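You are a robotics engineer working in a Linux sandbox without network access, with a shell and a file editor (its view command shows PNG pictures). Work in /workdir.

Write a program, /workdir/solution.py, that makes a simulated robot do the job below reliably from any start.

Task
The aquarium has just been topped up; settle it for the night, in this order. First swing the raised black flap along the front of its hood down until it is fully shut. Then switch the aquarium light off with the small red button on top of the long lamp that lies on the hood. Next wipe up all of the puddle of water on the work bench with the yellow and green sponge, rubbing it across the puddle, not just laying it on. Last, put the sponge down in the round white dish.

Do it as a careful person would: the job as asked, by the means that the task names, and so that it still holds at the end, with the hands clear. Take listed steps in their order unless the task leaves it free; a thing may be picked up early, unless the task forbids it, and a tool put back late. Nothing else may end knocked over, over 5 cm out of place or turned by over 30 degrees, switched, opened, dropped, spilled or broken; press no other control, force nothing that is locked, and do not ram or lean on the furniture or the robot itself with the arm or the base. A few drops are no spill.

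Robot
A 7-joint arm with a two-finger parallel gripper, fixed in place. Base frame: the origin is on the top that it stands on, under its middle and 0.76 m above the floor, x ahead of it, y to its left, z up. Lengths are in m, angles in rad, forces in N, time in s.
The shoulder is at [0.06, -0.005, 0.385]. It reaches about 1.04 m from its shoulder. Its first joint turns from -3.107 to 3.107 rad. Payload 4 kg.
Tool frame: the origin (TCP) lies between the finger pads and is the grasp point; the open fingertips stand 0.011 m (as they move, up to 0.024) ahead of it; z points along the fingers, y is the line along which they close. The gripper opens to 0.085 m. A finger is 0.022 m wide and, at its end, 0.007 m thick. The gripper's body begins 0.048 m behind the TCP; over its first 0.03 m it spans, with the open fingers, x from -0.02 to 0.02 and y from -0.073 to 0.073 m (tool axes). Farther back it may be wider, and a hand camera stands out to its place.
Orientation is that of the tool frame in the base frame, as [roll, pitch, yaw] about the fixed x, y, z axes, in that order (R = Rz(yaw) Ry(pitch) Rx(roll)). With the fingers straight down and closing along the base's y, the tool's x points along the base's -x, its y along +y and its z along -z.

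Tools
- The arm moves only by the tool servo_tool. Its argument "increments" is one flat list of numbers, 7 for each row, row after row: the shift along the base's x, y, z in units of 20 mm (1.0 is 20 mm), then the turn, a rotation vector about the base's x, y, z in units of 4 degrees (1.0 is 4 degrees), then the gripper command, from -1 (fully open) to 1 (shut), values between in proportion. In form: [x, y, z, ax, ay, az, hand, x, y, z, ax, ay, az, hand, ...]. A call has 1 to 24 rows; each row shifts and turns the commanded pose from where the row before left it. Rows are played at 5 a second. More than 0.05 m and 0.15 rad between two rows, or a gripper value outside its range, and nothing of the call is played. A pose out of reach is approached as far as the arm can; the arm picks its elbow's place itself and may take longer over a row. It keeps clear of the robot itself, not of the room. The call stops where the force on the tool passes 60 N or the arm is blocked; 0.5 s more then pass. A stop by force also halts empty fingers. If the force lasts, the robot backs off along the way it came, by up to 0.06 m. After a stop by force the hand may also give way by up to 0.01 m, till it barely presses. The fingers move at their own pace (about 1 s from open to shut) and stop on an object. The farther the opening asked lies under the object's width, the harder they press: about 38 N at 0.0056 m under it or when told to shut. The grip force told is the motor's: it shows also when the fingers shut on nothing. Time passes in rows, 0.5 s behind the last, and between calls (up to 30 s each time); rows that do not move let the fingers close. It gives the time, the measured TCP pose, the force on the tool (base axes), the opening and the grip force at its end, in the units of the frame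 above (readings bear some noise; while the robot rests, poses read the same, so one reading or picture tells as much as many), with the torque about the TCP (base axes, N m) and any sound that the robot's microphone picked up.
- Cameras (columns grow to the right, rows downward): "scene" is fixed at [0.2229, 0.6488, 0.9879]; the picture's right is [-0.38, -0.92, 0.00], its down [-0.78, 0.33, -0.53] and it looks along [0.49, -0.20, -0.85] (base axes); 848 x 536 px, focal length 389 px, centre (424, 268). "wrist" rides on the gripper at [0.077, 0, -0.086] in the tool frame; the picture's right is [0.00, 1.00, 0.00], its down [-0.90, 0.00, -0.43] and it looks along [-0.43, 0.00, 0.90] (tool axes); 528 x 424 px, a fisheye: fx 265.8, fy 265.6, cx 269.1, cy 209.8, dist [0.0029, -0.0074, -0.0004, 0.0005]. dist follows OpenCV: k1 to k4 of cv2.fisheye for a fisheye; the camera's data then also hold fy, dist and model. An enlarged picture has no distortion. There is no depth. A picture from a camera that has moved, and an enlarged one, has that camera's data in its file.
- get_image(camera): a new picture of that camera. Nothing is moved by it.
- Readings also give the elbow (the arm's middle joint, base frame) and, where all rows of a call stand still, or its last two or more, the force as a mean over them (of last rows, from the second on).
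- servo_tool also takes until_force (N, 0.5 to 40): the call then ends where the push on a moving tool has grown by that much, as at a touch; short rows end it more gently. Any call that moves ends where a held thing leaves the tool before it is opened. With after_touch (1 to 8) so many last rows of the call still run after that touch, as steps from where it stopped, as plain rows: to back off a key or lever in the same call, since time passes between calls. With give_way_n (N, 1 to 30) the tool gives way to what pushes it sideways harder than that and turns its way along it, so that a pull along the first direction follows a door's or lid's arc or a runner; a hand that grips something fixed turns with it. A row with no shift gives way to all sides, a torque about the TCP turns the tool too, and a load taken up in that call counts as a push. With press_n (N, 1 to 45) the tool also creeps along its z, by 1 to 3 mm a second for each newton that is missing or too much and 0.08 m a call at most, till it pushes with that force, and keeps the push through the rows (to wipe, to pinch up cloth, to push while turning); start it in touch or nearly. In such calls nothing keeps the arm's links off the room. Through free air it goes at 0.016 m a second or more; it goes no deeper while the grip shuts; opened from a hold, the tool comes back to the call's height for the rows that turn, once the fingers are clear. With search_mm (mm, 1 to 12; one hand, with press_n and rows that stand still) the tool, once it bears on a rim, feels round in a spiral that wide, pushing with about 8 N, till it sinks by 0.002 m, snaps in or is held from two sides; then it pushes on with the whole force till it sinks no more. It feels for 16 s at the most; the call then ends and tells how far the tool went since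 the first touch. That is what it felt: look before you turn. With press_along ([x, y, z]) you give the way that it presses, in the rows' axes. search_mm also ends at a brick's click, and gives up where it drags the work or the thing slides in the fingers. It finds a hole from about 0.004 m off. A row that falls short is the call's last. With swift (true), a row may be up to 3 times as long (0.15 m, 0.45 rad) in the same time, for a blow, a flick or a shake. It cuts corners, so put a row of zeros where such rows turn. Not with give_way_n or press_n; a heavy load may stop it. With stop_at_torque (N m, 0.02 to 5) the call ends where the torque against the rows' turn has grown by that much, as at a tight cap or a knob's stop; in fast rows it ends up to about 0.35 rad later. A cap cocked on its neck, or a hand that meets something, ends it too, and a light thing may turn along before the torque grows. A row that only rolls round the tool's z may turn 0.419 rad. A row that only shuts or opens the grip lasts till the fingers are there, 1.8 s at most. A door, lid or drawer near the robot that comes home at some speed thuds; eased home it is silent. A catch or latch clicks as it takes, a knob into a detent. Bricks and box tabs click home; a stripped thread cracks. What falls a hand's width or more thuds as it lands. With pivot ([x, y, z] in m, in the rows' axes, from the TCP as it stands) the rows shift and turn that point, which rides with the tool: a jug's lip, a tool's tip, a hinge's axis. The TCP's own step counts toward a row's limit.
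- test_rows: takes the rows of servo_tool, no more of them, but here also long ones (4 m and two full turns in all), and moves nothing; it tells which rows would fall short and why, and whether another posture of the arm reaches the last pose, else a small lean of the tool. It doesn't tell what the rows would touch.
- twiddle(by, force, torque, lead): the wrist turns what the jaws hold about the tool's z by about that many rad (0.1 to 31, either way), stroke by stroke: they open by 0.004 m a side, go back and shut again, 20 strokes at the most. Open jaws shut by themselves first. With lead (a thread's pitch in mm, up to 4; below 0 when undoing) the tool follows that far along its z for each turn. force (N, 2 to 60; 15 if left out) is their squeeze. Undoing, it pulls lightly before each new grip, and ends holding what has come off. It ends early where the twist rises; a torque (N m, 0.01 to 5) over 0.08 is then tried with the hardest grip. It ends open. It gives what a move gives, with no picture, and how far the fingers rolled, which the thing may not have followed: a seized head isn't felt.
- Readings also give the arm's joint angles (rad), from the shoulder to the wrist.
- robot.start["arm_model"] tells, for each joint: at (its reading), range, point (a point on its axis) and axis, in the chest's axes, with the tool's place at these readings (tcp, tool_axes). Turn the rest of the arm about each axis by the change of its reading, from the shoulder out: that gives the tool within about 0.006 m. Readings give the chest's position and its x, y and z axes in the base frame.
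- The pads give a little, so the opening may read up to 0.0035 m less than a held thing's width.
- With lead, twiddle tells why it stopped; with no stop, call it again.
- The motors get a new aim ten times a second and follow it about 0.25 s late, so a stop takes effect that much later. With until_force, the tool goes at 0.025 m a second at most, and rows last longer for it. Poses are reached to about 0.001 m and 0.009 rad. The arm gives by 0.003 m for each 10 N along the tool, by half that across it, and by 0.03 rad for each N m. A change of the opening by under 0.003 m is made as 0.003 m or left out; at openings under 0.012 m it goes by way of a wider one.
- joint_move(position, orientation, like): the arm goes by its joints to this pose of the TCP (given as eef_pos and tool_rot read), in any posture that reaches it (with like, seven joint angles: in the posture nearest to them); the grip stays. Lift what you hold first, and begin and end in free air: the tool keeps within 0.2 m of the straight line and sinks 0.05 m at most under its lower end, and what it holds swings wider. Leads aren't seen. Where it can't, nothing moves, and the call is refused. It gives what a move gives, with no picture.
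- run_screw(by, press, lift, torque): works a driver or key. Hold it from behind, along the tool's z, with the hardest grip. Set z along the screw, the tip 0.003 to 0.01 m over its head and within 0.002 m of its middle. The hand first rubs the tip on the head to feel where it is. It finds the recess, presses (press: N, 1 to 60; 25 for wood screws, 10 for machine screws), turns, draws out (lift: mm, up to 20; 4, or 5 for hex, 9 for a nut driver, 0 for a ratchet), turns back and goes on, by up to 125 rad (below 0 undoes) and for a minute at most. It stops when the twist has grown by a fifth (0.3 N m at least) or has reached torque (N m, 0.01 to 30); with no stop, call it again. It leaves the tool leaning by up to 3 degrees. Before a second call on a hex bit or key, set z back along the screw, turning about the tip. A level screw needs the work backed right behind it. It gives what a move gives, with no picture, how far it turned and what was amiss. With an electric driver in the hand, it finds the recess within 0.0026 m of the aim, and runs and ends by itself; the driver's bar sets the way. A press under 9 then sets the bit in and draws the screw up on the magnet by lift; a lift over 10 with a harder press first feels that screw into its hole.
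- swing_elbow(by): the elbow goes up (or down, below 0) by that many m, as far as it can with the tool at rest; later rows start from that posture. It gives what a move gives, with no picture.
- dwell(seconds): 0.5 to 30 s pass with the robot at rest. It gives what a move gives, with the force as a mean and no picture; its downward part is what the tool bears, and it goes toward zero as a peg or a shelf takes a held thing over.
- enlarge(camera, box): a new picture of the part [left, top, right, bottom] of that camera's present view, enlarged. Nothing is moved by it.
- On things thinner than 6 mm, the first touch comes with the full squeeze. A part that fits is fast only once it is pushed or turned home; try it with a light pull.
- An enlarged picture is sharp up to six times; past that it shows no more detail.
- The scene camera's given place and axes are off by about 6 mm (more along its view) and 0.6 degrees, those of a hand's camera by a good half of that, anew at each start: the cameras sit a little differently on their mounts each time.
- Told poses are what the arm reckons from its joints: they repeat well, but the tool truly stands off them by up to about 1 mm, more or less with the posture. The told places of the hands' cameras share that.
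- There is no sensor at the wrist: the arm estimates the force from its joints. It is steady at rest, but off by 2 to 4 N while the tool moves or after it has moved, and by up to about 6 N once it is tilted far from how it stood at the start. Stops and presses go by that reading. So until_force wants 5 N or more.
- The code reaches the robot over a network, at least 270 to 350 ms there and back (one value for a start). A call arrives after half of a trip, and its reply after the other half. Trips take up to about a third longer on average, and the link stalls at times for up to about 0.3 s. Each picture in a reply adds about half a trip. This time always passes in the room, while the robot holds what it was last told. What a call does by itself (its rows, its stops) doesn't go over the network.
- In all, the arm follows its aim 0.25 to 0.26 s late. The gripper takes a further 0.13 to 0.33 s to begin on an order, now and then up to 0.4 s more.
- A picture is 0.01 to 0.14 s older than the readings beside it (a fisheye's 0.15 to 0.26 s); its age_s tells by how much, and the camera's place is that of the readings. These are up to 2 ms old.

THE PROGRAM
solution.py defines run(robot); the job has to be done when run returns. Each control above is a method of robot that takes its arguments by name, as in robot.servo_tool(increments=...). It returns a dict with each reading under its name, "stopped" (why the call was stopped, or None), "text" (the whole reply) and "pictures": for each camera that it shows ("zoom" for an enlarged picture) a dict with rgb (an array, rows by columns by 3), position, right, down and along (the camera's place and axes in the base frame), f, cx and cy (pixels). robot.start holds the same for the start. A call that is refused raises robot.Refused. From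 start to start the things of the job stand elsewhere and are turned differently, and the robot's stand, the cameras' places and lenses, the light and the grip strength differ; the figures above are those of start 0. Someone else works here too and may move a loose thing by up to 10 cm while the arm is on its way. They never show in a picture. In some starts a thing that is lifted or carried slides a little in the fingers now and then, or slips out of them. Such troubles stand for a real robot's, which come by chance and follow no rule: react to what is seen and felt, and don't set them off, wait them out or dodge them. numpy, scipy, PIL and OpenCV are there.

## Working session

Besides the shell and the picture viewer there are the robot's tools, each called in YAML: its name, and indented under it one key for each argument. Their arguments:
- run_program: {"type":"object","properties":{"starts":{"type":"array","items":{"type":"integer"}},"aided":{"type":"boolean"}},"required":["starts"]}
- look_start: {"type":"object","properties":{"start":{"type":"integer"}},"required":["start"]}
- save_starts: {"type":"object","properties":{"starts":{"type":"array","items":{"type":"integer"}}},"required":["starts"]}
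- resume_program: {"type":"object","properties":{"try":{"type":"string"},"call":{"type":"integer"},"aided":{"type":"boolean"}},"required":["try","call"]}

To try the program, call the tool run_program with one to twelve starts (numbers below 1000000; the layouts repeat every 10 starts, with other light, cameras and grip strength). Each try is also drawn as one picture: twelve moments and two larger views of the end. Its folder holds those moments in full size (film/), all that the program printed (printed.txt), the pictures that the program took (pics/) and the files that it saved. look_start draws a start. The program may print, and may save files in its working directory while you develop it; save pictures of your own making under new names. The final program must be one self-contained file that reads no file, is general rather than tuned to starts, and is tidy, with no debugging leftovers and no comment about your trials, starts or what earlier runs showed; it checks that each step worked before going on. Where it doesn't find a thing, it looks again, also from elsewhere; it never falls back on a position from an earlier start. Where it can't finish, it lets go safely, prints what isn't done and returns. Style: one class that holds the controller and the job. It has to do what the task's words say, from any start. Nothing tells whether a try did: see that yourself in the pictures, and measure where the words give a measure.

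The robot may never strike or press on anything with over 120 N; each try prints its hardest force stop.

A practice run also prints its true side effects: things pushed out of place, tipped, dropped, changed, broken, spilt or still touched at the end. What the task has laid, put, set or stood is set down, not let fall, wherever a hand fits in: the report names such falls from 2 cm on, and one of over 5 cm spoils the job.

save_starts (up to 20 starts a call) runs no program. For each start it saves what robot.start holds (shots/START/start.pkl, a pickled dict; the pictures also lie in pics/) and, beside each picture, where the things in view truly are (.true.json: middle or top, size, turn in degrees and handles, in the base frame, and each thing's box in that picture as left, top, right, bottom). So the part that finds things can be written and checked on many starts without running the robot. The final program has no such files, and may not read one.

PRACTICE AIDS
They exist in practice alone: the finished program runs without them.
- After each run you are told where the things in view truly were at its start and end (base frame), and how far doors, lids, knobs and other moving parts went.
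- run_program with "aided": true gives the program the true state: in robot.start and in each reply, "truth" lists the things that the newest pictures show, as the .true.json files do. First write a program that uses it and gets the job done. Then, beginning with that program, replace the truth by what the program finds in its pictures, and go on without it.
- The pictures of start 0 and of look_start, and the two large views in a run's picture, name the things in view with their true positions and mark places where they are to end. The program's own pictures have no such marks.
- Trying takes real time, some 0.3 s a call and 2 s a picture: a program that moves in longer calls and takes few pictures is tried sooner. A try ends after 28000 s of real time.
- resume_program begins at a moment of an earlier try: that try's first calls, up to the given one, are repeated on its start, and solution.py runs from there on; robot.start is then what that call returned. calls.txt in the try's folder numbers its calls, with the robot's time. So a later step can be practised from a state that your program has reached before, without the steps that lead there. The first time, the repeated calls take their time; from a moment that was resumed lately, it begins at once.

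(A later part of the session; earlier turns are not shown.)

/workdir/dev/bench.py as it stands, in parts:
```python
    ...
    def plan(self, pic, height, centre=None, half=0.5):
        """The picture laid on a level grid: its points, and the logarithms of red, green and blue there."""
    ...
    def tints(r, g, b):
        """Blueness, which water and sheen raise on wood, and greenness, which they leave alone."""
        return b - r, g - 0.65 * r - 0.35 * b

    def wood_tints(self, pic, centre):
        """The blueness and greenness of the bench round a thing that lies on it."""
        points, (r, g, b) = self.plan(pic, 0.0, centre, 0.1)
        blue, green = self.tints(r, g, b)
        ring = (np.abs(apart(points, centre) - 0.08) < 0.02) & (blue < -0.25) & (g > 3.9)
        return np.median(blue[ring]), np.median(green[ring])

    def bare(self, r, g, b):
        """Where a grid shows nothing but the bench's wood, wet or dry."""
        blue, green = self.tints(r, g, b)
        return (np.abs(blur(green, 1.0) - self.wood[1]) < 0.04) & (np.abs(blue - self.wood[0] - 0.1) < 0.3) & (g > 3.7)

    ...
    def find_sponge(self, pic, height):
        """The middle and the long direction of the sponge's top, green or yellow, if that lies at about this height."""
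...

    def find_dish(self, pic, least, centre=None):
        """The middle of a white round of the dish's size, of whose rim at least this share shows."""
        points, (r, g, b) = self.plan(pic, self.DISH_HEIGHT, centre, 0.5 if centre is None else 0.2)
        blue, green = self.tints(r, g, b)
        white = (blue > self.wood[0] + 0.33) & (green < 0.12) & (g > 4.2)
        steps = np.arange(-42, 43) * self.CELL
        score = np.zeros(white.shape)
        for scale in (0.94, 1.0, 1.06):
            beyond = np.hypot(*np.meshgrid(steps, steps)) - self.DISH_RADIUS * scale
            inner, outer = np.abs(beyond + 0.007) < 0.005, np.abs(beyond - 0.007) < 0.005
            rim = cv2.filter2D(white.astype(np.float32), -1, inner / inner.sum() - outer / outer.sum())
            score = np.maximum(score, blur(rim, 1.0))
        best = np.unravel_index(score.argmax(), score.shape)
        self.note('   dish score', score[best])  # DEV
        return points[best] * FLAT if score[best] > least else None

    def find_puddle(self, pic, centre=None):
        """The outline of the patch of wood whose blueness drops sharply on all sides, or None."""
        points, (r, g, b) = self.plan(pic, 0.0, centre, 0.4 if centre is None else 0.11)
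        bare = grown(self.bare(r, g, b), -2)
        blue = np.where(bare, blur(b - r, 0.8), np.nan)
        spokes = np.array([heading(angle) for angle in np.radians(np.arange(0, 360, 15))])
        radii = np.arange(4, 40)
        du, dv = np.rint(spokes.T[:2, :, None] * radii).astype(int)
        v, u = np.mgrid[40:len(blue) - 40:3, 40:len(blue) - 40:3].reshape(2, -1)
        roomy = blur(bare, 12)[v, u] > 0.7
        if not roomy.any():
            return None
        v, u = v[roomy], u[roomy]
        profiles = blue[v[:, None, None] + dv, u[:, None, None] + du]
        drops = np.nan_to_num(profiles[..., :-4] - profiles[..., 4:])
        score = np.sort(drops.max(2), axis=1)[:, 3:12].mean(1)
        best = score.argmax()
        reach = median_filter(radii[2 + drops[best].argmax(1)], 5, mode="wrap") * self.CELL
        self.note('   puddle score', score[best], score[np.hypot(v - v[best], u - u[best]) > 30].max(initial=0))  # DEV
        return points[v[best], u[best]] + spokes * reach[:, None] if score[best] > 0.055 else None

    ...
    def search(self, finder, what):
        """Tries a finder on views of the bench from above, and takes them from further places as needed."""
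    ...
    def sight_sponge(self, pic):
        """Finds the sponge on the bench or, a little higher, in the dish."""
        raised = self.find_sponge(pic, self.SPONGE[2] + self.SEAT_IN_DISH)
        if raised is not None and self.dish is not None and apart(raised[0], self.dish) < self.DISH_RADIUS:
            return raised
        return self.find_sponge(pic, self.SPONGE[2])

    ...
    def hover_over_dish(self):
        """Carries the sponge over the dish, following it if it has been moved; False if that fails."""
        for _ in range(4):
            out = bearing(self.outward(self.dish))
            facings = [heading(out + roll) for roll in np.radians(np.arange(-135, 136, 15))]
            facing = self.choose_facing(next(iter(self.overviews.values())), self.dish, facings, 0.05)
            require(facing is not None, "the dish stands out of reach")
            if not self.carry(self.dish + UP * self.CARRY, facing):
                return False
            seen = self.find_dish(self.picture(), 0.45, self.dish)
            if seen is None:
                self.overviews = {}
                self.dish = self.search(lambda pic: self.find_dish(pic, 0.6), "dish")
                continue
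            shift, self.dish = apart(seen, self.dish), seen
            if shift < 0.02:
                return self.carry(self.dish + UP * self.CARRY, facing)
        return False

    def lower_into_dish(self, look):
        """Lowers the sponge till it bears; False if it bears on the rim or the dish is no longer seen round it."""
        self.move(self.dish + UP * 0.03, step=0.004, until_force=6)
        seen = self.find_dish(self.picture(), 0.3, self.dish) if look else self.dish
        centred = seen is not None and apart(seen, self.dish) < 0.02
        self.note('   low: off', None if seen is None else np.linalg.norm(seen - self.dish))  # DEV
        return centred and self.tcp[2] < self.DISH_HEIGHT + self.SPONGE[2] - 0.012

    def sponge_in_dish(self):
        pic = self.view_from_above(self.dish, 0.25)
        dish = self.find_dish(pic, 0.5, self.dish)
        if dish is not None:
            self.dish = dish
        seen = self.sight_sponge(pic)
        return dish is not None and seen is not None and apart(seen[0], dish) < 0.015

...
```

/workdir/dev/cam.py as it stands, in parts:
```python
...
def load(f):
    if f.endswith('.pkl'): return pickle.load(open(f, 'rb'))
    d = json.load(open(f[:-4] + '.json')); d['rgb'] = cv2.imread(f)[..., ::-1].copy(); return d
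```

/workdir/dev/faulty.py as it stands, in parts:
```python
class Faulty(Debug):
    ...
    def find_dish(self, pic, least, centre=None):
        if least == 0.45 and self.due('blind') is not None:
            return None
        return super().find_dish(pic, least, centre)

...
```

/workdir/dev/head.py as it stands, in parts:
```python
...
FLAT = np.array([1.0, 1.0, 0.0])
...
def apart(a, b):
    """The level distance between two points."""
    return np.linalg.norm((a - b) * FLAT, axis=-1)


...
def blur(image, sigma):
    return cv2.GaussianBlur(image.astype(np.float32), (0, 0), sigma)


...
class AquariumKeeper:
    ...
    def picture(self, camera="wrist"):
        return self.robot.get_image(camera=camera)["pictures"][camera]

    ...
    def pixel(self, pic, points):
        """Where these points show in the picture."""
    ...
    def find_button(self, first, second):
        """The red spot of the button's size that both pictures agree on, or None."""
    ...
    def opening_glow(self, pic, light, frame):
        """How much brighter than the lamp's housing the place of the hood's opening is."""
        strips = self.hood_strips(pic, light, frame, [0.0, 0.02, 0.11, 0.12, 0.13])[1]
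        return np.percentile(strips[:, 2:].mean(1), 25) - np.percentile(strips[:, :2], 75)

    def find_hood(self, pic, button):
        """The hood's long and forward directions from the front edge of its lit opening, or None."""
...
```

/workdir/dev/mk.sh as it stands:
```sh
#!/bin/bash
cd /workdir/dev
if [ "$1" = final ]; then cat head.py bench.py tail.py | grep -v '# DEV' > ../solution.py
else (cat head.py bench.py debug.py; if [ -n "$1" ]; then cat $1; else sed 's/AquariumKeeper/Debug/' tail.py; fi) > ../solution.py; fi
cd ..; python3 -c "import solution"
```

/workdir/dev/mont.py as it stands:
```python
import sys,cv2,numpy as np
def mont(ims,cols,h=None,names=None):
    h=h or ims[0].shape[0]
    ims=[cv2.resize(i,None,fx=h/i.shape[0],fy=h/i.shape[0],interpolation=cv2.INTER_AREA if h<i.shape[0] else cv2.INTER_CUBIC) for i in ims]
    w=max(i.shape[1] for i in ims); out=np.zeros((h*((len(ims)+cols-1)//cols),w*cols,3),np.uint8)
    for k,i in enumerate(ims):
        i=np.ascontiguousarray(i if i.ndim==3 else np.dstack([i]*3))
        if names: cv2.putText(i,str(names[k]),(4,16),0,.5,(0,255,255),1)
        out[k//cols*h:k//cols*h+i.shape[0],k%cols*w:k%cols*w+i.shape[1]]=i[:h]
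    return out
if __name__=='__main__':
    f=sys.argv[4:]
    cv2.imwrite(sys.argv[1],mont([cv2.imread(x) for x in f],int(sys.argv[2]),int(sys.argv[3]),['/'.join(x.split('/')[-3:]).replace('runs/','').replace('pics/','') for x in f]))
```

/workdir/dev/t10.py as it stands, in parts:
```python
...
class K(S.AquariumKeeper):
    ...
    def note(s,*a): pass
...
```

View /workdir/v/a.png

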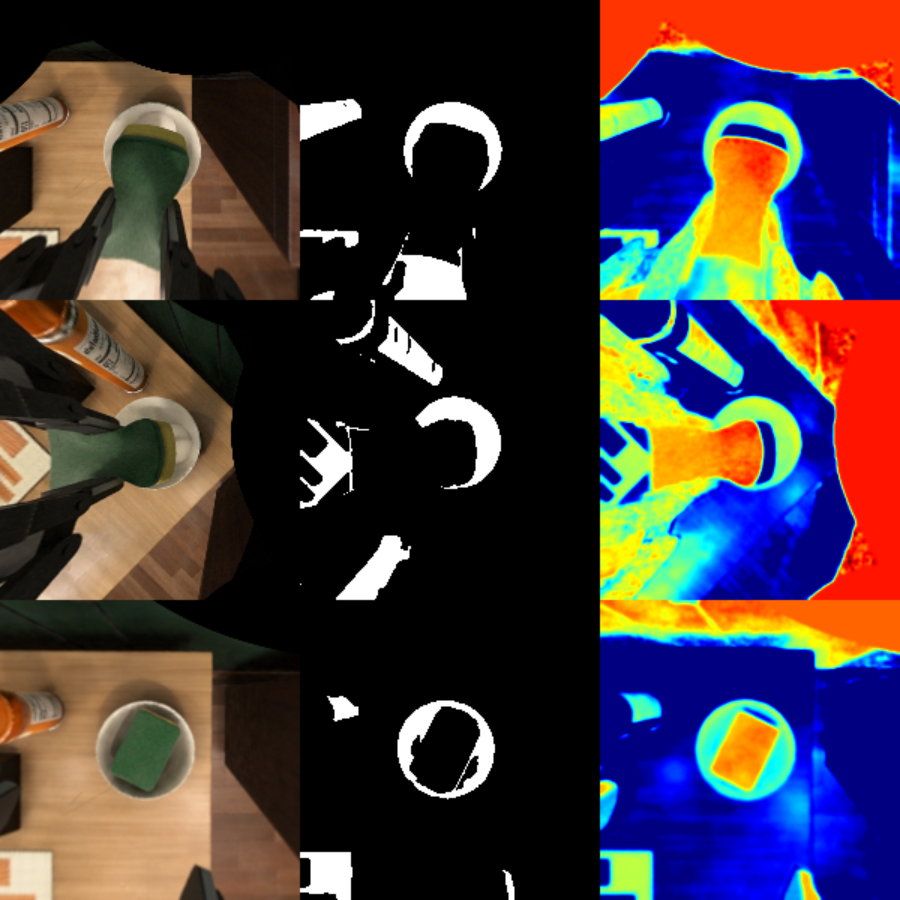

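```bash
cd /workdir; cat > dev/t16.py <<'E'
from t10 import *
import re,collections
def score(k,pic,centre,lo,hi,gmin):
    points,(r,g,b)=k.plan(pic,k.DISH_HEIGHT,centre,0.5 if centre is None else 0.2); blue,green=k.tints(r,g,b)
    white=(np.clip((blue-k.wood[0]-lo)/(hi-lo),0,1)*((green<0.12)&(g>gmin))).astype(np.float32)
    steps=np.arange(-42,43)*k.CELL; sc=np.zeros(white.shape)
    for scale in (0.94,1.0,1.06):
        beyond=np.hypot(*np.meshgrid(steps,steps))-k.DISH_RADIUS*scale
        inner,outer=np.abs(beyond+0.007)<0.005,np.abs(beyond-0.007)<0.005
        sc=np.maximum(sc,blur(cv2.filter2D(white,-1,inner/inner.sum()-outer/outer.sum()),1.0))
    return points[42:-42,42:-42],sc[42:-42,42:-42],(blue-k.wood[0])[42:-42,42:-42],g[42:-42,42:-42],green[42:-42,42:-42]
V=[(0.329,0.33,4.2),(0.249,0.25,4.2),(0.15,0.3,4.2),(0.12,0.27,4.0),(0.18,0.33,4.0)]
R=collections.defaultdict(list); W=collections.defaultdict(list)
for r in sorted(glob.glob('/workdir/runs/01[589]_start*')+glob.glob('/workdir/runs/029_start*')):
    fs=sorted(glob.glob(r+'/pics/*_wrist.png'))
    if len(fs)<16: continue
    k=K(); ov=load(fs[8]); k.wood=k.wood_tints(ov,k.sight_sponge(ov)[0]); dish=k.find_dish(ov,0.7)
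    for name,f,c in [('over',fs[8],None),('hover',fs[15],dish),('end',fs[-1],dish)]+([('low',fs[16],dish)] if '029' in r else []):
        pic=load(f)
        for v in V:
            p,sc,bl,g,gr=score(k,pic,c,*v); d=apart(p,dish); R[name,v].append((sc[d<0.02].max(),sc[d>0.04].max()))
        m=(np.abs(d-0.052)<0.005)&(gr<0.12)&(g>4.0); W[name].append((np.median(bl[m]),np.percentile(g[m],10)))
for n in W: print(n,'rim blue',np.percentile(np.array(W[n])[:,0],[0,10,50,100]),'g',np.percentile(np.array(W[n])[:,1],[0,10,50,100]))
for key in sorted(R):
    a=np.array(R[key]); print(key,len(a),'true min %.2f med %.2f | false max %.2f | least margin %.2f'%(a[:,0].min(),np.median(a[:,0]),a[:,1].max(),(a[:,0]-a[:,1]).min()))
E
cd dev; python3 t16.py
```

```text
over rim blue [0.424 0.467 0.482 0.492] g [4.816 4.887 4.972 5.114]
hover rim blue [0.394 0.418 0.452 0.473] g [4.356 4.497 4.687 4.799]
end rim blue [0.347 0.385 0.404 0.419] g [4.085 4.137 4.267 4.406]
low rim blue [0.39  0.405 0.452 0.469] g [4.068 4.13  4.326 4.451]
('end', (0.12, 0.27, 4.0)) 35 true min 0.66 med 0.83 | false max 0.34 | least margin 0.45
('end', (0.15, 0.3, 4.2)) 35 true min 0.71 med 0.85 | false max 0.30 | least margin 0.49
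('end', (0.18, 0.33, 4.0)) 35 true min 0.74 med 0.88 | false max 0.25 | least margin 0.54
('end', (0.249, 0.25, 4.2)) 35 true min 0.73 med 0.89 | false max 0.29 | least margin 0.44
('end', (0.329, 0.33, 4.2)) 35 true min 0.67 med 0.87 | false max 0.23 | least margin 0.47
('hover', (0.12, 0.27, 4.0)) 35 true min 0.50 med 0.59 | false max 0.31 | least margin 0.23
('hover', (0.15, 0.3, 4.2)) 35 true min 0.56 med 0.64 | false max 0.27 | least margin 0.34
('hover', (0.18, 0.33, 4.0)) 35 true min 0.59 med 0.65 | false max 0.30 | least margin 0.30
('hover', (0.249, 0.25, 4.2)) 35 true min 0.60 med 0.66 | false max 0.27 | least margin 0.36
('hover', (0.329, 0.33, 4.2)) 35 true min 0.61 med 0.68 | false max 0.26 | least margin 0.37
('low', (0.12, 0.27, 4.0)) 10 true min 0.35 med 0.40 | false max 0.52 | least margin 0.00
('low', (0.15, 0.3, 4.2)) 10 true min 0.40 med 0.45 | false max 0.49 | least margin -0.01
('low', (0.18, 0.33, 4.0)) 10 true min 0.38 med 0.44 | false max 0.52 | least margin -0.01
('low', (0.249, 0.25, 4.2)) 10 true min 0.41 med 0.47 | false max 0.49 | least margin -0.01
('low', (0.329, 0.33, 4.2)) 10 true min 0.38 med 0.45 | false max 0.50 | least margin -0.04
('over', (0.12, 0.27, 4.0)) 35 true min 0.90 med 0.93 | false max 0.48 | least margin 0.46
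('over', (0.15, 0.3, 4.2)) 35 true min 0.90 med 0.92 | false max 0.46 | least margin 0.46
('over', (0.18, 0.33, 4.0)) 35 true min 0.89 med 0.92 | false max 0.46 | least margin 0.46
('over', (0.249, 0.25, 4.2)) 35 true min 0.89 med 0.92 | false max 0.59 | least margin 0.32
('over', (0.329, 0.33, 4.2)) 35 true min 0.90 med 0.93 | false max 0.64 | least margin 0.27
```

```bash
cd /workdir; python3 - <<'E'
b=open('dev/bench.py').read()
def sub(s,a,c):
    assert s.count(a)==1,(s.count(a),a); return s.replace(a,c)
i=b.index('    def find_dish'); j=b.index('    def find_puddle')
b=b[:i]+'''    def find_dish(self, pic, least, centre=None, reach=0.42):
        """The middle of a white round of the dish's size, of whose rim at least this share shows."""
        edge = int((self.DISH_RADIUS + 0.02) / self.CELL)
        points, (r, g, b) = self.plan(pic, self.DISH_HEIGHT, centre, reach + edge * self.CELL)
        blue, green = self.tints(r, g, b)
        white = np.interp(blue - self.wood[0], [0.18, 0.33], [0.0, 1.0]) * ((green < 0.12) & (g > 4.0))
        steps = np.arange(-edge, edge + 1) * self.CELL
        score = np.zeros(white.shape)
        for scale in (0.94, 1.0, 1.06):
            beyond = np.hypot(*np.meshgrid(steps, steps)) - self.DISH_RADIUS * scale
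            inner, outer = np.abs(beyond + 0.007) < 0.005, np.abs(beyond - 0.007) < 0.005
            rim = cv2.filter2D(white.astype(np.float32), -1, inner / inner.sum() - outer / outer.sum())
            score = np.maximum(score, blur(rim, 1.0))
        points, score = points[edge:-edge, edge:-edge], score[edge:-edge, edge:-edge]
        best = np.unravel_index(score.argmax(), score.shape)
        self.note('   dish score', score[best])  # DEV
        return points[best] * FLAT if score[best] > least else None

'''+b[j:]
b=sub(b,"self.find_dish(self.picture(), 0.45, self.dish)","self.find_dish(self.picture(), 0.45, self.dish, 0.12)")
b=sub(b,"self.find_dish(self.picture(), 0.3, self.dish)","self.find_dish(self.picture(), 0.3, self.dish, 0.05)")
b=sub(b,"self.find_dish(pic, 0.5, self.dish)","self.find_dish(pic, 0.5, self.dish, 0.12)")
open('dev/bench.py','w').write(b)
E
sed -i 's/def find_dish(self, pic, least, centre=None):/def find_dish(self, pic, least, *a):/; s/super().find_dish(pic, least, centre)/super().find_dish(pic, least, *a)/' dev/faulty.py
dev/mk.sh final; cat > dev/t17.py <<'E'
from t10 import *
import collections
M=collections.defaultdict(list)
for r in sorted(glob.glob('/workdir/runs/01[589]_start*')+glob.glob('/workdir/runs/029_start*')):
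    fs=sorted(glob.glob(r+'/pics/*_wrist.png'))
    if len(fs)<16: continue
    P=[load(f) for f in fs]; k=K(); ov=P[8]; k.wood=k.wood_tints(ov,k.sight_sponge(ov)[0]); dish=k.find_dish(ov,0.7)
    h=k.find_dish(P[15],0.45,dish,0.12); M['hover off'].append(apart(h,dish))
    M['end off'].append(apart(k.find_dish(P[-1],0.5,h,0.12),h))
    if '029' in r: M['low off'].append(apart(k.find_dish(P[16],0.3,h,0.05),h))
    for nm,(a,b_) in (('far',(1,2)),('near',(3,4))):
        B=k.find_button(P[a],P[b_]); al,fr=k.find_hood(P[a],B) or k.find_hood(P[b_],B)
        M['glow '+nm].append(k.opening_glow(P[a],blur(P[a]['rgb'].min(2),0.7),(B,al,fr)))
        for i in (a,b_):
            u,v=k.pixel(P[i],B).round().astype(int); c=blur(P[i]['rgb'],0.7)[v,u]; M['redness '+nm].append(c[0]-max(c[1:])); M['red ratio '+nm].append(1-max(c[1:])/c[0])
    M['glow shut'].append(k.opening_glow(P[5],blur(P[5]['rgb'].min(2),0.7),(B,al,fr)))
    for nm,i,z in (('over',8,.032),('above',10,.032),('close',11,.032),('dish',-1,.052)):
        s=k.find_sponge(P[i],z); pts,(R,g,b)=k.plan(P[i],z,s[0],0.06); m=apart(pts,s[0])<0.025
        M['sponge green '+nm].append(np.percentile(k.tints(R,g,b)[1][m],5)); M['sponge g-r '+nm].append(np.percentile((g-R)[m],5))
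for n in M: print(n,len(M[n]),np.percentile(M[n],[0,50,100]))
for f,c in (('024_start233/pics/097',[0.5126,0.2107,0]),):
    k.wood=(-0.62,-0.02); print('off-centre low look',k.find_dish(load('/workdir/runs/'+f+'_wrist.png'),0.3,np.array(c),0.05))
E
cd dev; python3 t17.py
```

```text
hover off 35 [0.002 0.006 0.016]
end off 35 [0.    0.003 0.013]
glow far 35 [ 80.629 125.655 182.504]
redness far 70 [ 77.235 101.478 123.217]
red ratio far 70 [0.657 0.712 0.758]
glow near 35 [ 93.66  127.799 162.402]
redness near 70 [ 74.865  99.033 119.588]
red ratio near 70 [0.626 0.696 0.741]
glow shut 35 [ 8.194 11.167 15.29 ]
sponge green over 35 [0.398 0.425 0.459]
sponge g-r over 35 [0.361 0.424 0.479]
sponge green above 35 [0.398 0.445 0.475]
sponge g-r above 35 [0.365 0.449 0.496]
sponge green close 35 [0.362 0.404 0.437]
sponge g-r close 35 [0.332 0.399 0.455]
sponge green dish 35 [0.406 0.424 0.45 ]
sponge g-r dish 35 [0.361 0.415 0.451]
low off 10 [0.    0.004 0.01 ]
off-centre low look None
```

```bash
cd /workdir; awk 'length>120{print NR": "length}' solution.py; grep -c -e 'self.note' -e DEV -e 'open(' -e truth solution.py; cp solution.py dev/final_v3.py; md5sum solution.py
```

```text
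0
65b5473cf7616a4fef4cddebf37b7d70  solution.py
```

run_program:
  starts: [20410,31521,42632,53743,64854,75965,87076,98187,109298,120309]

```text
start 20410: the program ran to its end; ended at 170 s after 96 calls; force stops 0; side effects: none; picture: runs/030_start20410/film.png
truly, at the start (base frame, m): feeding flap middle [0.876, 0.365, 0.373], turned to 85.0 degrees (shut 0.0, open 100.0); strip light button middle [0.814, 0.192, 0.385], slid to -0.0 (shut 0.0, open 0.003); sponge middle [0.391, -0.08, 0.016]; plastic dish middle [0.502, -0.163, 0.025], turned -135.0 degrees
truly, at the end (base frame, m): feeding flap middle [0.85, 0.39, 0.332], turned to -0.0 degrees (shut 0.0, open 100.0); strip light button middle [0.814, 0.192, 0.385], slid to -0.0 (shut 0.0, open 0.003); sponge middle [0.501, -0.166, 0.035]; plastic dish middle [0.502, -0.163, 0.025], turned -135.0 degrees; strip light plug middle [0.593, -0.31, 0.14], turned -135.0 degrees; lid middle [0.417, -0.29, 0.104], turned -135.0 degrees; filter plug middle [0.515, -0.387, 0.14], turned -135.0 degrees; fish flakes middle [0.417, -0.29, 0.055], turned -135.0 degrees; postcard middle [0.742, -0.176, 0.414], turned -135.0 degrees
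truly, parts that move: feeding flap turns from 0 (shut) to 100 (open) degrees: 85 at the start, -0 to 85 on the way, -0 at the end; strip light button slides from 0 (shut) to 3 (open) mm: -0 at the start, -0 to 1.9 on the way, -0 at the end; filter button slides from 0 (shut) to 3 (open) mm: -0 at the start, -0 to -0 on the way, -0 at the end
Flap shut, light off, puddle wiped up, sponge in the dish.

start 31521: the program ran to its end; ended at 138 s after 78 calls; force stops 0; side effects: none; picture: runs/030_start31521/film.png
truly, at the start (base frame, m): feeding flap middle [0.876, 0.365, 0.373], turned to 85.0 degrees (shut 0.0, open 100.0); strip light button middle [0.814, 0.192, 0.385], slid to -0.0 (shut 0.0, open 0.003); sponge middle [0.397, -0.085, 0.016]; plastic dish middle [0.502, -0.163, 0.025], turned -135.0 degrees; postcard middle [0.742, -0.176, 0.414], turned -135.0 degrees
truly, at the end (base frame, m): feeding flap middle [0.85, 0.39, 0.332], turned to -0.0 degrees (shut 0.0, open 100.0); strip light button middle [0.814, 0.192, 0.385], slid to -0.0 (shut 0.0, open 0.003); sponge middle [0.5, -0.161, 0.036]; plastic dish middle [0.502, -0.162, 0.025], turned -135.0 degrees; strip light plug middle [0.593, -0.31, 0.14], turned -135.0 degrees; lid middle [0.417, -0.29, 0.104], turned -135.0 degrees; filter plug middle [0.515, -0.387, 0.14], turned -135.0 degrees; fish flakes middle [0.417, -0.29, 0.055], turned -135.0 degrees; postcard middle [0.742, -0.176, 0.414], turned -135.0 degrees
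truly, parts that move: feeding flap turns from 0 (shut) to 100 (open) degrees: 85 at the start, -0 to 85 on the way, -0 at the end; strip light button slides from 0 (shut) to 3 (open) mm: -0 at the start, -0 to 1.7 on the way, -0 at the end; filter button slides from 0 (shut) to 3 (open) mm: -0 at the start, -0 to -0 on the way, -0 at the end; left bench drawer slides from 0 (shut) to 320 (open) mm: 0 at the start, 0 to 0 on the way, 0 at the end
Flap shut, light off, puddle wiped up, sponge in the dish.

start 42632: the program ran to its end; ended at 143 s after 78 calls; force stops 0; side effects: none; picture: runs/030_start42632/film.png
truly, at the start (base frame, m): feeding flap middle [0.877, -0.362, 0.373], turned to 85.0 degrees (shut 0.0, open 100.0); strip light button middle [0.711, -0.44, 0.385], slid to -0.0 (shut 0.0, open 0.003); sponge middle [0.159, -0.21, 0.016]; plastic dish middle [0.251, -0.452, 0.025], turned -99.0 degrees
truly, at the end (base frame, m): feeding flap middle [0.877, -0.326, 0.332], turned to -0.0 degrees (shut 0.0, open 100.0); strip light button middle [0.711, -0.44, 0.385], slid to -0.0 (shut 0.0, open 0.003); sponge middle [0.25, -0.45, 0.035]; plastic dish middle [0.251, -0.451, 0.025], turned -99.0 degrees; strip light plug middle [0.2, -0.638, 0.14], turned 180.0 degrees; lid middle [0.09, -0.5, 0.104], turned 180.0 degrees; fish flakes middle [0.09, -0.5, 0.055], turned 180.0 degrees; filter plug middle [0.09, -0.638, 0.14], turned 180.0 degrees; postcard middle [0.4, -0.65, 0.414], turned -180.0 degrees
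truly, parts that move: feeding flap turns from 0 (shut) to 100 (open) degrees: 85 at the start, -0 to 85 on the way, -0 at the end; strip light button slides from 0 (shut) to 3 (open) mm: -0 at the start, -0 to 1.2 on the way, -0 at the end; filter button slides from 0 (shut) to 3 (open) mm: -0 at the start, -0 to -0 on the way, -0 at the end; left bench drawer slides from 0 (shut) to 320 (open) mm: 0 at the start, 0 to 0 on the way, 0 at the end
Flap shut, light off, puddle wiped up, sponge in the dish.

start 53743: the program ran to its end; ended at 146 s after 79 calls; force stops 0; side effects: none; picture: runs/030_start53743/film.png
truly, at the start (base frame, m): feeding flap middle [0.362, 0.827, 0.373], turned to 85.0 degrees (shut 0.0, open 100.0); strip light button middle [0.44, 0.661, 0.385], slid to -0.0 (shut 0.0, open 0.003); sponge middle [0.312, 0.132, 0.016]; plastic dish middle [0.47, 0.19, 0.025], turned -90.0 degrees
truly, at the end (base frame, m): feeding flap middle [0.326, 0.827, 0.332], turned to -0.0 degrees (shut 0.0, open 100.0); strip light button middle [0.44, 0.661, 0.385], slid to -0.0 (shut 0.0, open 0.003); sponge middle [0.469, 0.188, 0.036]; plastic dish middle [0.47, 0.19, 0.025], turned -90.0 degrees; strip light plug middle [0.638, 0.15, 0.14], turned -90.0 degrees; lid middle [0.5, 0.04, 0.104], turned -90.0 degrees; filter plug middle [0.638, 0.04, 0.14], turned -90.0 degrees; fish flakes middle [0.5, 0.04, 0.055], turned -90.0 degrees; postcard middle [0.65, 0.35, 0.414], turned -90.0 degrees
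truly, parts that move: feeding flap turns from 0 (shut) to 100 (open) degrees: 85 at the start, -0 to 85 on the way, -0 at the end; strip light button slides from 0 (shut) to 3 (open) mm: -0 at the start, -0 to 1.4 on the way, -0 at the end; filter button slides from 0 (shut) to 3 (open) mm: -0 at the start, -0 to -0 on the way, -0 at the end
Flap shut, light off, puddle wiped up, sponge in the dish.

start 64854: the program ran to its end; ended at 152 s after 78 calls; force stops 0; side effects: none; picture: runs/030_start64854/film.png
truly, at the start (base frame, m): feeding flap middle [0.877, -0.362, 0.373], turned to 85.0 degrees (shut 0.0, open 100.0); strip light button middle [0.711, -0.44, 0.385], slid to -0.0 (shut 0.0, open 0.003); sponge middle [0.175, -0.314, 0.016]; plastic dish middle [0.297, -0.469, 0.025], turned 86.0 degrees
truly, at the end (base frame, m): feeding flap middle [0.877, -0.326, 0.332], turned to -0.0 degrees (shut 0.0, open 100.0); strip light button middle [0.711, -0.441, 0.385], slid to -0.0 (shut 0.0, open 0.003); sponge middle [0.297, -0.47, 0.035]; plastic dish middle [0.297, -0.469, 0.025], turned 86.0 degrees; strip light plug middle [0.2, -0.638, 0.14], turned 180.0 degrees; lid middle [0.09, -0.5, 0.104], turned 180.0 degrees; postcard middle [0.4, -0.65, 0.414], turned 180.0 degrees; filter plug middle [0.09, -0.638, 0.14], turned 180.0 degrees; fish flakes middle [0.09, -0.5, 0.055], turned 180.0 degrees
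truly, parts that move: feeding flap turns from 0 (shut) to 100 (open) degrees: 85 at the start, -0 to 85 on the way, -0 at the end; strip light button slides from 0 (shut) to 3 (open) mm: -0 at the start, -0 to 1.9 on the way, -0 at the end; filter button slides from 0 (shut) to 3 (open) mm: -0 at the start, -0 to -0 on the way, -0 at the end
Flap shut, light off, puddle wiped up, sponge in the dish.

start 75965: the program ran to its end; ended at 136 s after 78 calls; force stops 0; side effects: none; picture: runs/030_start75965/film.png
truly, at the start (base frame, m): feeding flap middle [0.876, 0.365, 0.373], turned to 85.0 degrees (shut 0.0, open 100.0); sponge middle [0.357, -0.112, 0.016]; plastic dish middle [0.502, -0.163, 0.025], turned -135.0 degrees; postcard middle [0.742, -0.176, 0.414], turned -135.0 degrees
truly, at the end (base frame, m): feeding flap middle [0.85, 0.39, 0.332], turned to -0.0 degrees (shut 0.0, open 100.0); sponge middle [0.501, -0.159, 0.035]; plastic dish middle [0.501, -0.162, 0.025], turned -135.0 degrees; strip light plug middle [0.593, -0.31, 0.14], turned -135.0 degrees; lid middle [0.417, -0.29, 0.104], turned -135.0 degrees; filter plug middle [0.515, -0.387, 0.14], turned -135.0 degrees; fish flakes middle [0.417, -0.29, 0.055], turned -135.0 degrees; postcard middle [0.742, -0.176, 0.414], turned -135.0 degrees
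truly, parts that move: feeding flap turns from 0 (shut) to 100 (open) degrees: 85 at the start, -0 to 85 on the way, -0 at the end; strip light button slides from 0 (shut) to 3 (open) mm: -0 at the start, -0 to 1.8 on the way, -0 at the end; filter button slides from 0 (shut) to 3 (open) mm: -0 at the start, -0 to -0 on the way, -0 at the end
Flap shut, light off, puddle wiped up, sponge in the dish.

start 87076: the program ran to its end; ended at 134 s after 78 calls; force stops 0; side effects: none; picture: runs/030_start87076/film.png
truly, at the start (base frame, m): feeding flap middle [0.876, 0.364, 0.373], turned to 85.0 degrees (shut 0.0, open 100.0); strip light button middle [0.814, 0.192, 0.385], slid to -0.0 (shut 0.0, open 0.003); sponge middle [0.346, -0.097, 0.016]; plastic dish middle [0.493, -0.162, 0.025], turned -53.0 degrees
truly, at the end (base frame, m): feeding flap middle [0.85, 0.39, 0.332], turned to -0.0 degrees (shut 0.0, open 100.0); strip light button middle [0.814, 0.192, 0.385], slid to -0.0 (shut 0.0, open 0.003); sponge middle [0.493, -0.163, 0.036]; plastic dish middle [0.493, -0.162, 0.025], turned -53.0 degrees; strip light plug middle [0.593, -0.31, 0.14], turned -135.0 degrees; lid middle [0.417, -0.29, 0.104], turned -135.0 degrees; filter plug middle [0.515, -0.388, 0.14], turned -135.0 degrees; fish flakes middle [0.417, -0.29, 0.055], turned -135.0 degrees; postcard middle [0.742, -0.176, 0.414], turned -135.0 degrees
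truly, parts that move: feeding flap turns from 0 (shut) to 100 (open) degrees: 85 at the start, -0 to 85 on the way, -0 at the end; strip light button slides from 0 (shut) to 3 (open) mm: -0 at the start, -0 to 1.7 on the way, -0 at the end; filter button slides from 0 (shut) to 3 (open) mm: -0 at the start, -0 to -0 on the way, -0 at the end
Flap shut, light off, puddle wiped up, sponge in the dish.

start 98187: the program ran to its end; ended at 140 s after 78 calls; force stops 0; side effects: none; picture: runs/030_start98187/film.png
truly, at the start (base frame, m): feeding flap middle [0.876, 0.365, 0.373], turned to 85.0 degrees (shut 0.0, open 100.0); sponge middle [0.358, -0.113, 0.016]; plastic dish middle [0.502, -0.163, 0.025], turned -135.0 degrees
truly, at the end (base frame, m): feeding flap middle [0.85, 0.39, 0.332], turned to -0.0 degrees (shut 0.0, open 100.0); sponge middle [0.501, -0.161, 0.036]; plastic dish middle [0.502, -0.162, 0.025], turned -135.0 degrees; strip light plug middle [0.593, -0.31, 0.14], turned -135.0 degrees; lid middle [0.417, -0.29, 0.104], turned -135.0 degrees; filter plug middle [0.515, -0.387, 0.14], turned -135.0 degrees; fish flakes middle [0.417, -0.29, 0.055], turned -135.0 degrees; postcard middle [0.742, -0.176, 0.414], turned -135.0 degrees
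truly, parts that move: feeding flap turns from 0 (shut) to 100 (open) degrees: 85 at the start, -0 to 85 on the way, -0 at the end; strip light button slides from 0 (shut) to 3 (open) mm: -0 at the start, -0 to 1.5 on the way, -0 at the end; filter button slides from 0 (shut) to 3 (open) mm: -0 at the start, -0 to -0 on the way, -0 at the end; left bench drawer slides from 0 (shut) to 320 (open) mm: 0 at the start, 0 to 0 on the way, 0 at the end
Flap shut, light off, puddle wiped up, sponge in the dish.

start 109298: the program ran to its end; ended at 137 s after 78 calls; force stops 0; side effects: none; picture: runs/030_start109298/film.png
truly, at the start (base frame, m): feeding flap middle [0.877, -0.362, 0.373], turned to 85.0 degrees (shut 0.0, open 100.0); sponge middle [0.191, -0.294, 0.016]; plastic dish middle [0.281, -0.463, 0.025], turned -99.0 degrees; book middle [-0.147, -0.55, 0.672], turned 180.0 degrees; book middle [-0.18, -0.55, 0.68], turned 180.0 degrees; postcard middle [0.4, -0.65, 0.414], turned 180.0 degrees; book middle [-0.217, -0.55, 0.667], turned 180.0 degrees
truly, at the end (base frame, m): feeding flap middle [0.877, -0.326, 0.332], turned to -0.0 degrees (shut 0.0, open 100.0); sponge middle [0.282, -0.462, 0.036]; plastic dish middle [0.281, -0.463, 0.025], turned -99.0 degrees; strip light plug middle [0.2, -0.638, 0.14], turned 180.0 degrees; lid middle [0.09, -0.5, 0.104], turned 180.0 degrees; postcard middle [0.4, -0.65, 0.414], turned 180.0 degrees; filter plug middle [0.09, -0.638, 0.14], turned 180.0 degrees; fish flakes middle [0.09, -0.5, 0.055], turned 180.0 degrees
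truly, parts that move: feeding flap turns from 0 (shut) to 100 (open) degrees: 85 at the start, -0 to 85 on the way, -0 at the end; strip light button slides from 0 (shut) to 3 (open) mm: -0 at the start, -0 to 0.6 on the way, -0 at the end; filter button slides from 0 (shut) to 3 (open) mm: -0 at the start, -0 to -0 on the way, -0 at the end; left bench drawer slides from 0 (shut) to 320 (open) mm: 0 at the start, 0 to 0 on the way, 0 at the end
Flap shut, light off, puddle wiped up, sponge in the dish.

start 120309: the program ran to its end; ended at 130 s after 78 calls; force stops 0; side effects: none; picture: runs/030_start120309/film.png
truly, at the start (base frame, m): feeding flap middle [0.362, 0.827, 0.373], turned to 85.0 degrees (shut 0.0, open 100.0); strip light button middle [0.44, 0.661, 0.385], slid to -0.0 (shut 0.0, open 0.003); sponge middle [0.336, 0.159, 0.016]; plastic dish middle [0.47, 0.19, 0.025], turned -90.0 degrees; book middle [0.55, -0.197, 0.672], turned -90.0 degrees; book middle [0.55, -0.23, 0.68], turned -90.0 degrees; postcard middle [0.65, 0.35, 0.414], turned -90.0 degrees; book middle [0.55, -0.267, 0.667], turned -90.0 degrees
truly, at the end (base frame, m): feeding flap middle [0.326, 0.827, 0.332], turned to -0.0 degrees (shut 0.0, open 100.0); strip light button middle [0.441, 0.661, 0.385], slid to -0.0 (shut 0.0, open 0.003); sponge middle [0.467, 0.188, 0.036]; plastic dish middle [0.469, 0.189, 0.025], turned -90.0 degrees; strip light plug middle [0.638, 0.15, 0.14], turned -90.0 degrees; lid middle [0.5, 0.04, 0.104], turned -90.0 degrees; filter plug middle [0.638, 0.04, 0.14], turned -90.0 degrees; fish flakes middle [0.5, 0.04, 0.055], turned -90.0 degrees; postcard middle [0.65, 0.35, 0.414], turned -90.0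 degrees
truly, parts that move: feeding flap turns from 0 (shut) to 100 (open) degrees: 85 at the start, -0 to 85 on the way, -0 at the end; strip light button slides from 0 (shut) to 3 (open) mm: -0 at the start, -0 to 1.9 on the way, -0 at the end; filter button slides from 0 (shut) to 3 (open) mm: -0 at the start, -0 to -0 on the way, -0 at the end
Flap shut, light off, puddle wiped up, sponge in the dish.
```

```bash
cd /workdir; r=runs/030_start20410; tail -n +37 $r/calls.txt | awk '{printf "%s:%s:%s ",$1,$2,substr($4,1,3)}'; echo; ls $r/pics/*_wrist.png | wc -l; python3 dev/mont.py v/a.png 6 240 $(ls $r/pics/*_wrist.png | tail -n +12 | head -12)
```

```text
37:68.4:ser 38:68.7:get 39:71.5:ser 40:71.9:get 41:73.2:ser 42:75.8:ser 43:76.2:get 44:76.7:tes 45:79.9:ser 46:80.2:get 47:81.4:ser 48:84.2:ser 49:84.5:get 50:87.5:ser 51:89.2:ser 52:89.5:tes 53:92.1:ser 54:92.5:get 55:93.0:tes 56:95.2:ser 57:96.4:ser 58:98.9:ser 59:102.9:ser 60:106.8:ser 61:108.4:ser 62:112.4:ser 63:116.2:ser 64:118.4:ser 65:120.6:ser 66:120.9:get 67:121.4:tes 68:123.4:ser 69:123.7:get 70:125.3:ser 71:128.6:ser 72:128.9:get 73:129.4:tes 74:133.8:ser 75:134.2:get 76:136.5:ser 77:139.7:ser 78:140.0:get 79:140.6:tes 80:144.3:ser 81:144.6:get 82:146.2:ser 83:149.5:ser 84:149.8:get 85:150.3:tes 86:154.8:ser 87:155.1:get 88:156.3:ser 89:161.1:ser 90:161.4:get 91:164.1:ser 92:165.8:ser 93:166.1:get 94:167.7:ser 95:169.3:ser 96:169.6:get 
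25
```

View /workdir/v/a.png

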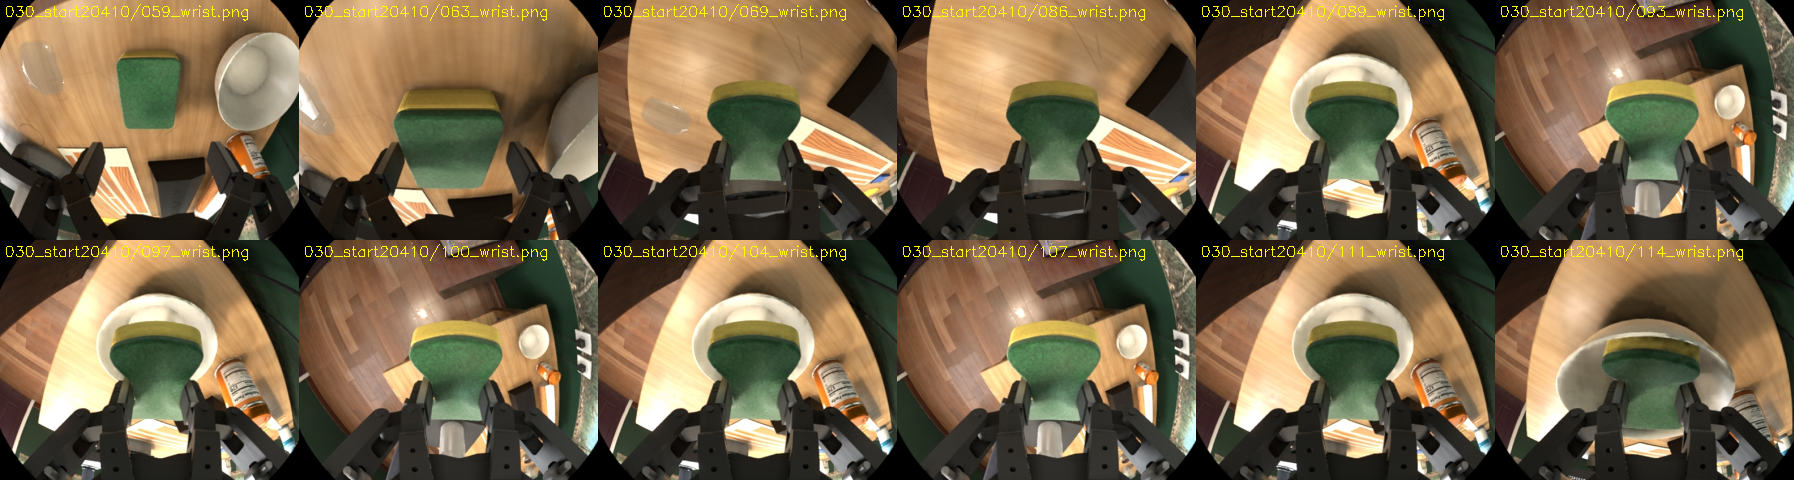

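```bash
cd /workdir; cat > dev/t18.py <<'E'
from t10 import *
import collections
def scores(k,pic,centre,reach,ramps):
    points,(r,g,b)=k.plan(pic,k.DISH_HEIGHT,centre,reach+0.084); blue,green=k.tints(r,g,b)
    steps=np.arange(-42,43)*k.CELL; out={}
    for lo,hi in ramps:
        white=(np.interp(blue-k.wood[0],[lo,hi],[0,1])*((green<0.12)&(g>4.0))).astype(np.float32); sc=np.zeros(white.shape)
        for scale in (0.94,1.0,1.06):
            beyond=np.hypot(*np.meshgrid(steps,steps))-k.DISH_RADIUS*scale
            inner,outer=np.abs(beyond+0.007)<0.005,np.abs(beyond-0.007)<0.005
            sc=np.maximum(sc,blur(cv2.filter2D(white,-1,inner/inner.sum()-outer/outer.sum()),1.0))
        out[lo,hi]=sc[42:-42,42:-42]
    c=(slice(42,-42),)*2
    return points[c],out,(blue-k.wood[0])[c],g[c],green[c]
RA=[(0.18,0.33),(0.25,0.35),(0.3,0.4),(0.35,0.45),(0.4,0.5)]
R=collections.defaultdict(list); W=[]
for r in sorted(glob.glob('/workdir/runs/01[589]_start*')+glob.glob('/workdir/runs/029_start*')+glob.glob('/workdir/runs/030_start*')):
    fs=sorted(glob.glob(r+'/pics/*_wrist.png'))
    if len(fs)<16: continue
    k=K(); ov=load(fs[8]); k.wood=k.wood_tints(ov,k.sight_sponge(ov)[0]); dish=k.find_dish(ov,0.7)
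    for name,f,c,reach in [('over',fs[8],None,.42),('hover',fs[15],dish,.12),('end',fs[-1],dish,.12)]:
        p,S_,bl,g,gr=scores(k,load(f),c,reach,RA); d=apart(p,dish)
        S_['max 0+3']=np.maximum(S_[RA[0]],S_[RA[3]]); S_['max 0+2+4']=np.max([S_[RA[i]] for i in (0,2,4)],0)
        for v,sc in S_.items(): R[name,str(v)].append((sc[d<0.02].max(),sc[d>0.04].max()))
        if name=='hover':
            ok=(gr<0.12)&(g>4.0); W.append((np.median(bl[ok&(np.abs(d-0.055)<0.004)]),np.median(bl[ok&(np.abs(d-0.08)<0.005)]),r[-6:],round(R[name,str(RA[0])][-1][0],2)))
print([(round(float(a),2),round(float(b),2),c,float(d)) for a,b,c,d in sorted(W,key=lambda w:-w[1])[:5]])
for key in sorted(R):
    a=np.array(R[key]); print(key,len(a),'true min %.2f | false max %.2f | least margin %.2f'%(a[:,0].min(),a[:,1].max(),(a[:,0]-a[:,1]).min()))
E
cd dev; python3 t18.py
```

```text
[(0.48, 0.15, 't20410', 0.43), (0.47, 0.14, 't75965', 0.6), (0.47, 0.14, 'rt8655', 0.63), (0.46, 0.13, 'art110', 0.6), (0.46, 0.12, 'art107', 0.59)]
('end', '(0.18, 0.33)') 45 true min 0.72 | false max 0.32 | least margin 0.40
('end', '(0.25, 0.35)') 45 true min 0.74 | false max 0.34 | least margin 0.43
('end', '(0.3, 0.4)') 45 true min 0.55 | false max 0.34 | least margin 0.40
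('end', '(0.35, 0.45)') 45 true min 0.30 | false max 0.28 | least margin 0.22
('end', '(0.4, 0.5)') 45 true min 0.09 | false max 0.20 | least margin 0.03
('end', 'max 0+2+4') 45 true min 0.75 | false max 0.34 | least margin 0.47
('end', 'max 0+3') 45 true min 0.74 | false max 0.32 | least margin 0.44
('hover', '(0.18, 0.33)') 45 true min 0.43 | false max 0.37 | least margin 0.06
('hover', '(0.25, 0.35)') 45 true min 0.50 | false max 0.36 | least margin 0.14
('hover', '(0.3, 0.4)') 45 true min 0.57 | false max 0.35 | least margin 0.24
('hover', '(0.35, 0.45)') 45 true min 0.32 | false max 0.34 | least margin 0.16
('hover', '(0.4, 0.5)') 45 true min 0.07 | false max 0.32 | least margin -0.05
('hover', 'max 0+2+4') 45 true min 0.60 | false max 0.37 | least margin 0.23
('hover', 'max 0+3') 45 true min 0.59 | false max 0.37 | least margin 0.24
('over', '(0.18, 0.33)') 45 true min 0.89 | false max 0.46 | least margin 0.46
('over', '(0.25, 0.35)') 45 true min 0.89 | false max 0.46 | least margin 0.45
('over', '(0.3, 0.4)') 45 true min 0.90 | false max 0.46 | least margin 0.48
('over', '(0.35, 0.45)') 45 true min 0.66 | false max 0.46 | least margin 0.33
('over', '(0.4, 0.5)') 45 true min 0.28 | false max 0.47 | least margin -0.06
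('over', 'max 0+2+4') 45 true min 0.91 | false max 0.47 | least margin 0.48
('over', 'max 0+3') 45 true min 0.90 | false max 0.46 | least margin 0.46
```

```bash
cd /workdir; python3 - <<'E'
h=open('dev/head.py').read(); b=open('dev/bench.py').read()
def sub(s,a,c):
    assert s.count(a)==1,(s.count(a),a); return s.replace(a,c)
b=sub(b,'''        white = np.interp(blue - self.wood[0], [0.18, 0.33], [0.0, 1.0]) * ((green < 0.12) & (g > 4.0))
''','''        # How much whiter than wood the dish is depends on the exposure, so several levels are tried.
        whites = [np.interp(blue - self.wood[0], ramp, [0.0, 1.0]) * ((green < 0.12) & (g > 4.0))
                  for ramp in ((0.18, 0.33), (0.3, 0.4), (0.4, 0.5))]
''')
b=sub(b,"score = np.zeros(white.shape)","score = np.zeros(blue.shape)")
b=sub(b,'''            rim = cv2.filter2D(white.astype(np.float32), -1, inner / inner.sum() - outer / outer.sum())
            score = np.maximum(score, blur(rim, 1.0))
''','''            for white in whites:
                rim = cv2.filter2D(white.astype(np.float32), -1, inner / inner.sum() - outer / outer.sum())
                score = np.maximum(score, blur(rim, 1.0))
''')
b=sub(b,'''                self.dish = self.search(lambda pic: self.find_dish(pic, 0.6), "dish")
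                continue
''','''                seen = self.search(lambda pic: self.find_dish(pic, 0.6), "dish")
''')
open('dev/bench.py','w').write(b)
E
dev/mk.sh final; cat > dev/t19.py <<'E'
from t10 import *
import collections
M=collections.defaultdict(list)
for r in sorted(glob.glob('/workdir/runs/01[589]_start*')+glob.glob('/workdir/runs/029_start*')+glob.glob('/workdir/runs/030_start*')):
    fs=sorted(glob.glob(r+'/pics/*_wrist.png'))
    if len(fs)<16: continue
    k=K(); ov=load(fs[8]); k.wood=k.wood_tints(ov,k.sight_sponge(ov)[0]); dish=k.find_dish(ov,0.7)
    M['hover off'].append(apart(k.find_dish(load(fs[15]),0.45,dish,0.12),dish))
    pud=k.find_puddle(load(fs[9]),k.find_puddle(ov).mean(0)); c=pud.mean(0)
    for nm,i in (('close',9),('after',14)):
        pts,col=k.plan(load(fs[i]),0.0,c,0.08); d=apart(pts,c); m=(d>0.05)&(d<0.06) if i==9 else d<0.04
        M[nm+' red'].append(np.exp(np.median(col[0][m]))-4); M[nm+' bare'].append(k.bare(*col)[m].mean()); M[nm+' green-wood'].append(np.median(k.tints(*col)[1][m])-k.wood[1])
for n in M: print(n,len(M[n]),np.percentile(M[n],[0,50,100]))
E
cd dev; python3 t19.py
```

```text
hover off 45 [0.002 0.006 0.016]
close red 45 [146.408 177.846 237.696]
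close bare 45 [0.992 1.    1.   ]
close green-wood 45 [-0.007  0.002  0.007]
after red 45 [120.562 151.051 219.87 ]
after bare 45 [1. 1. 1.]
after green-wood 45 [-0.02  -0.013 -0.004]
```

```bash
cd /workdir; awk 'length>120{print NR": "length}' solution.py; grep -c -e 'self.note' -e DEV -e 'open(' -e truth solution.py; cp solution.py dev/final_v4.py; md5sum solution.py
```

```text
0
41557f7a717aa19dabcf98351be02d0d  solution.py
```

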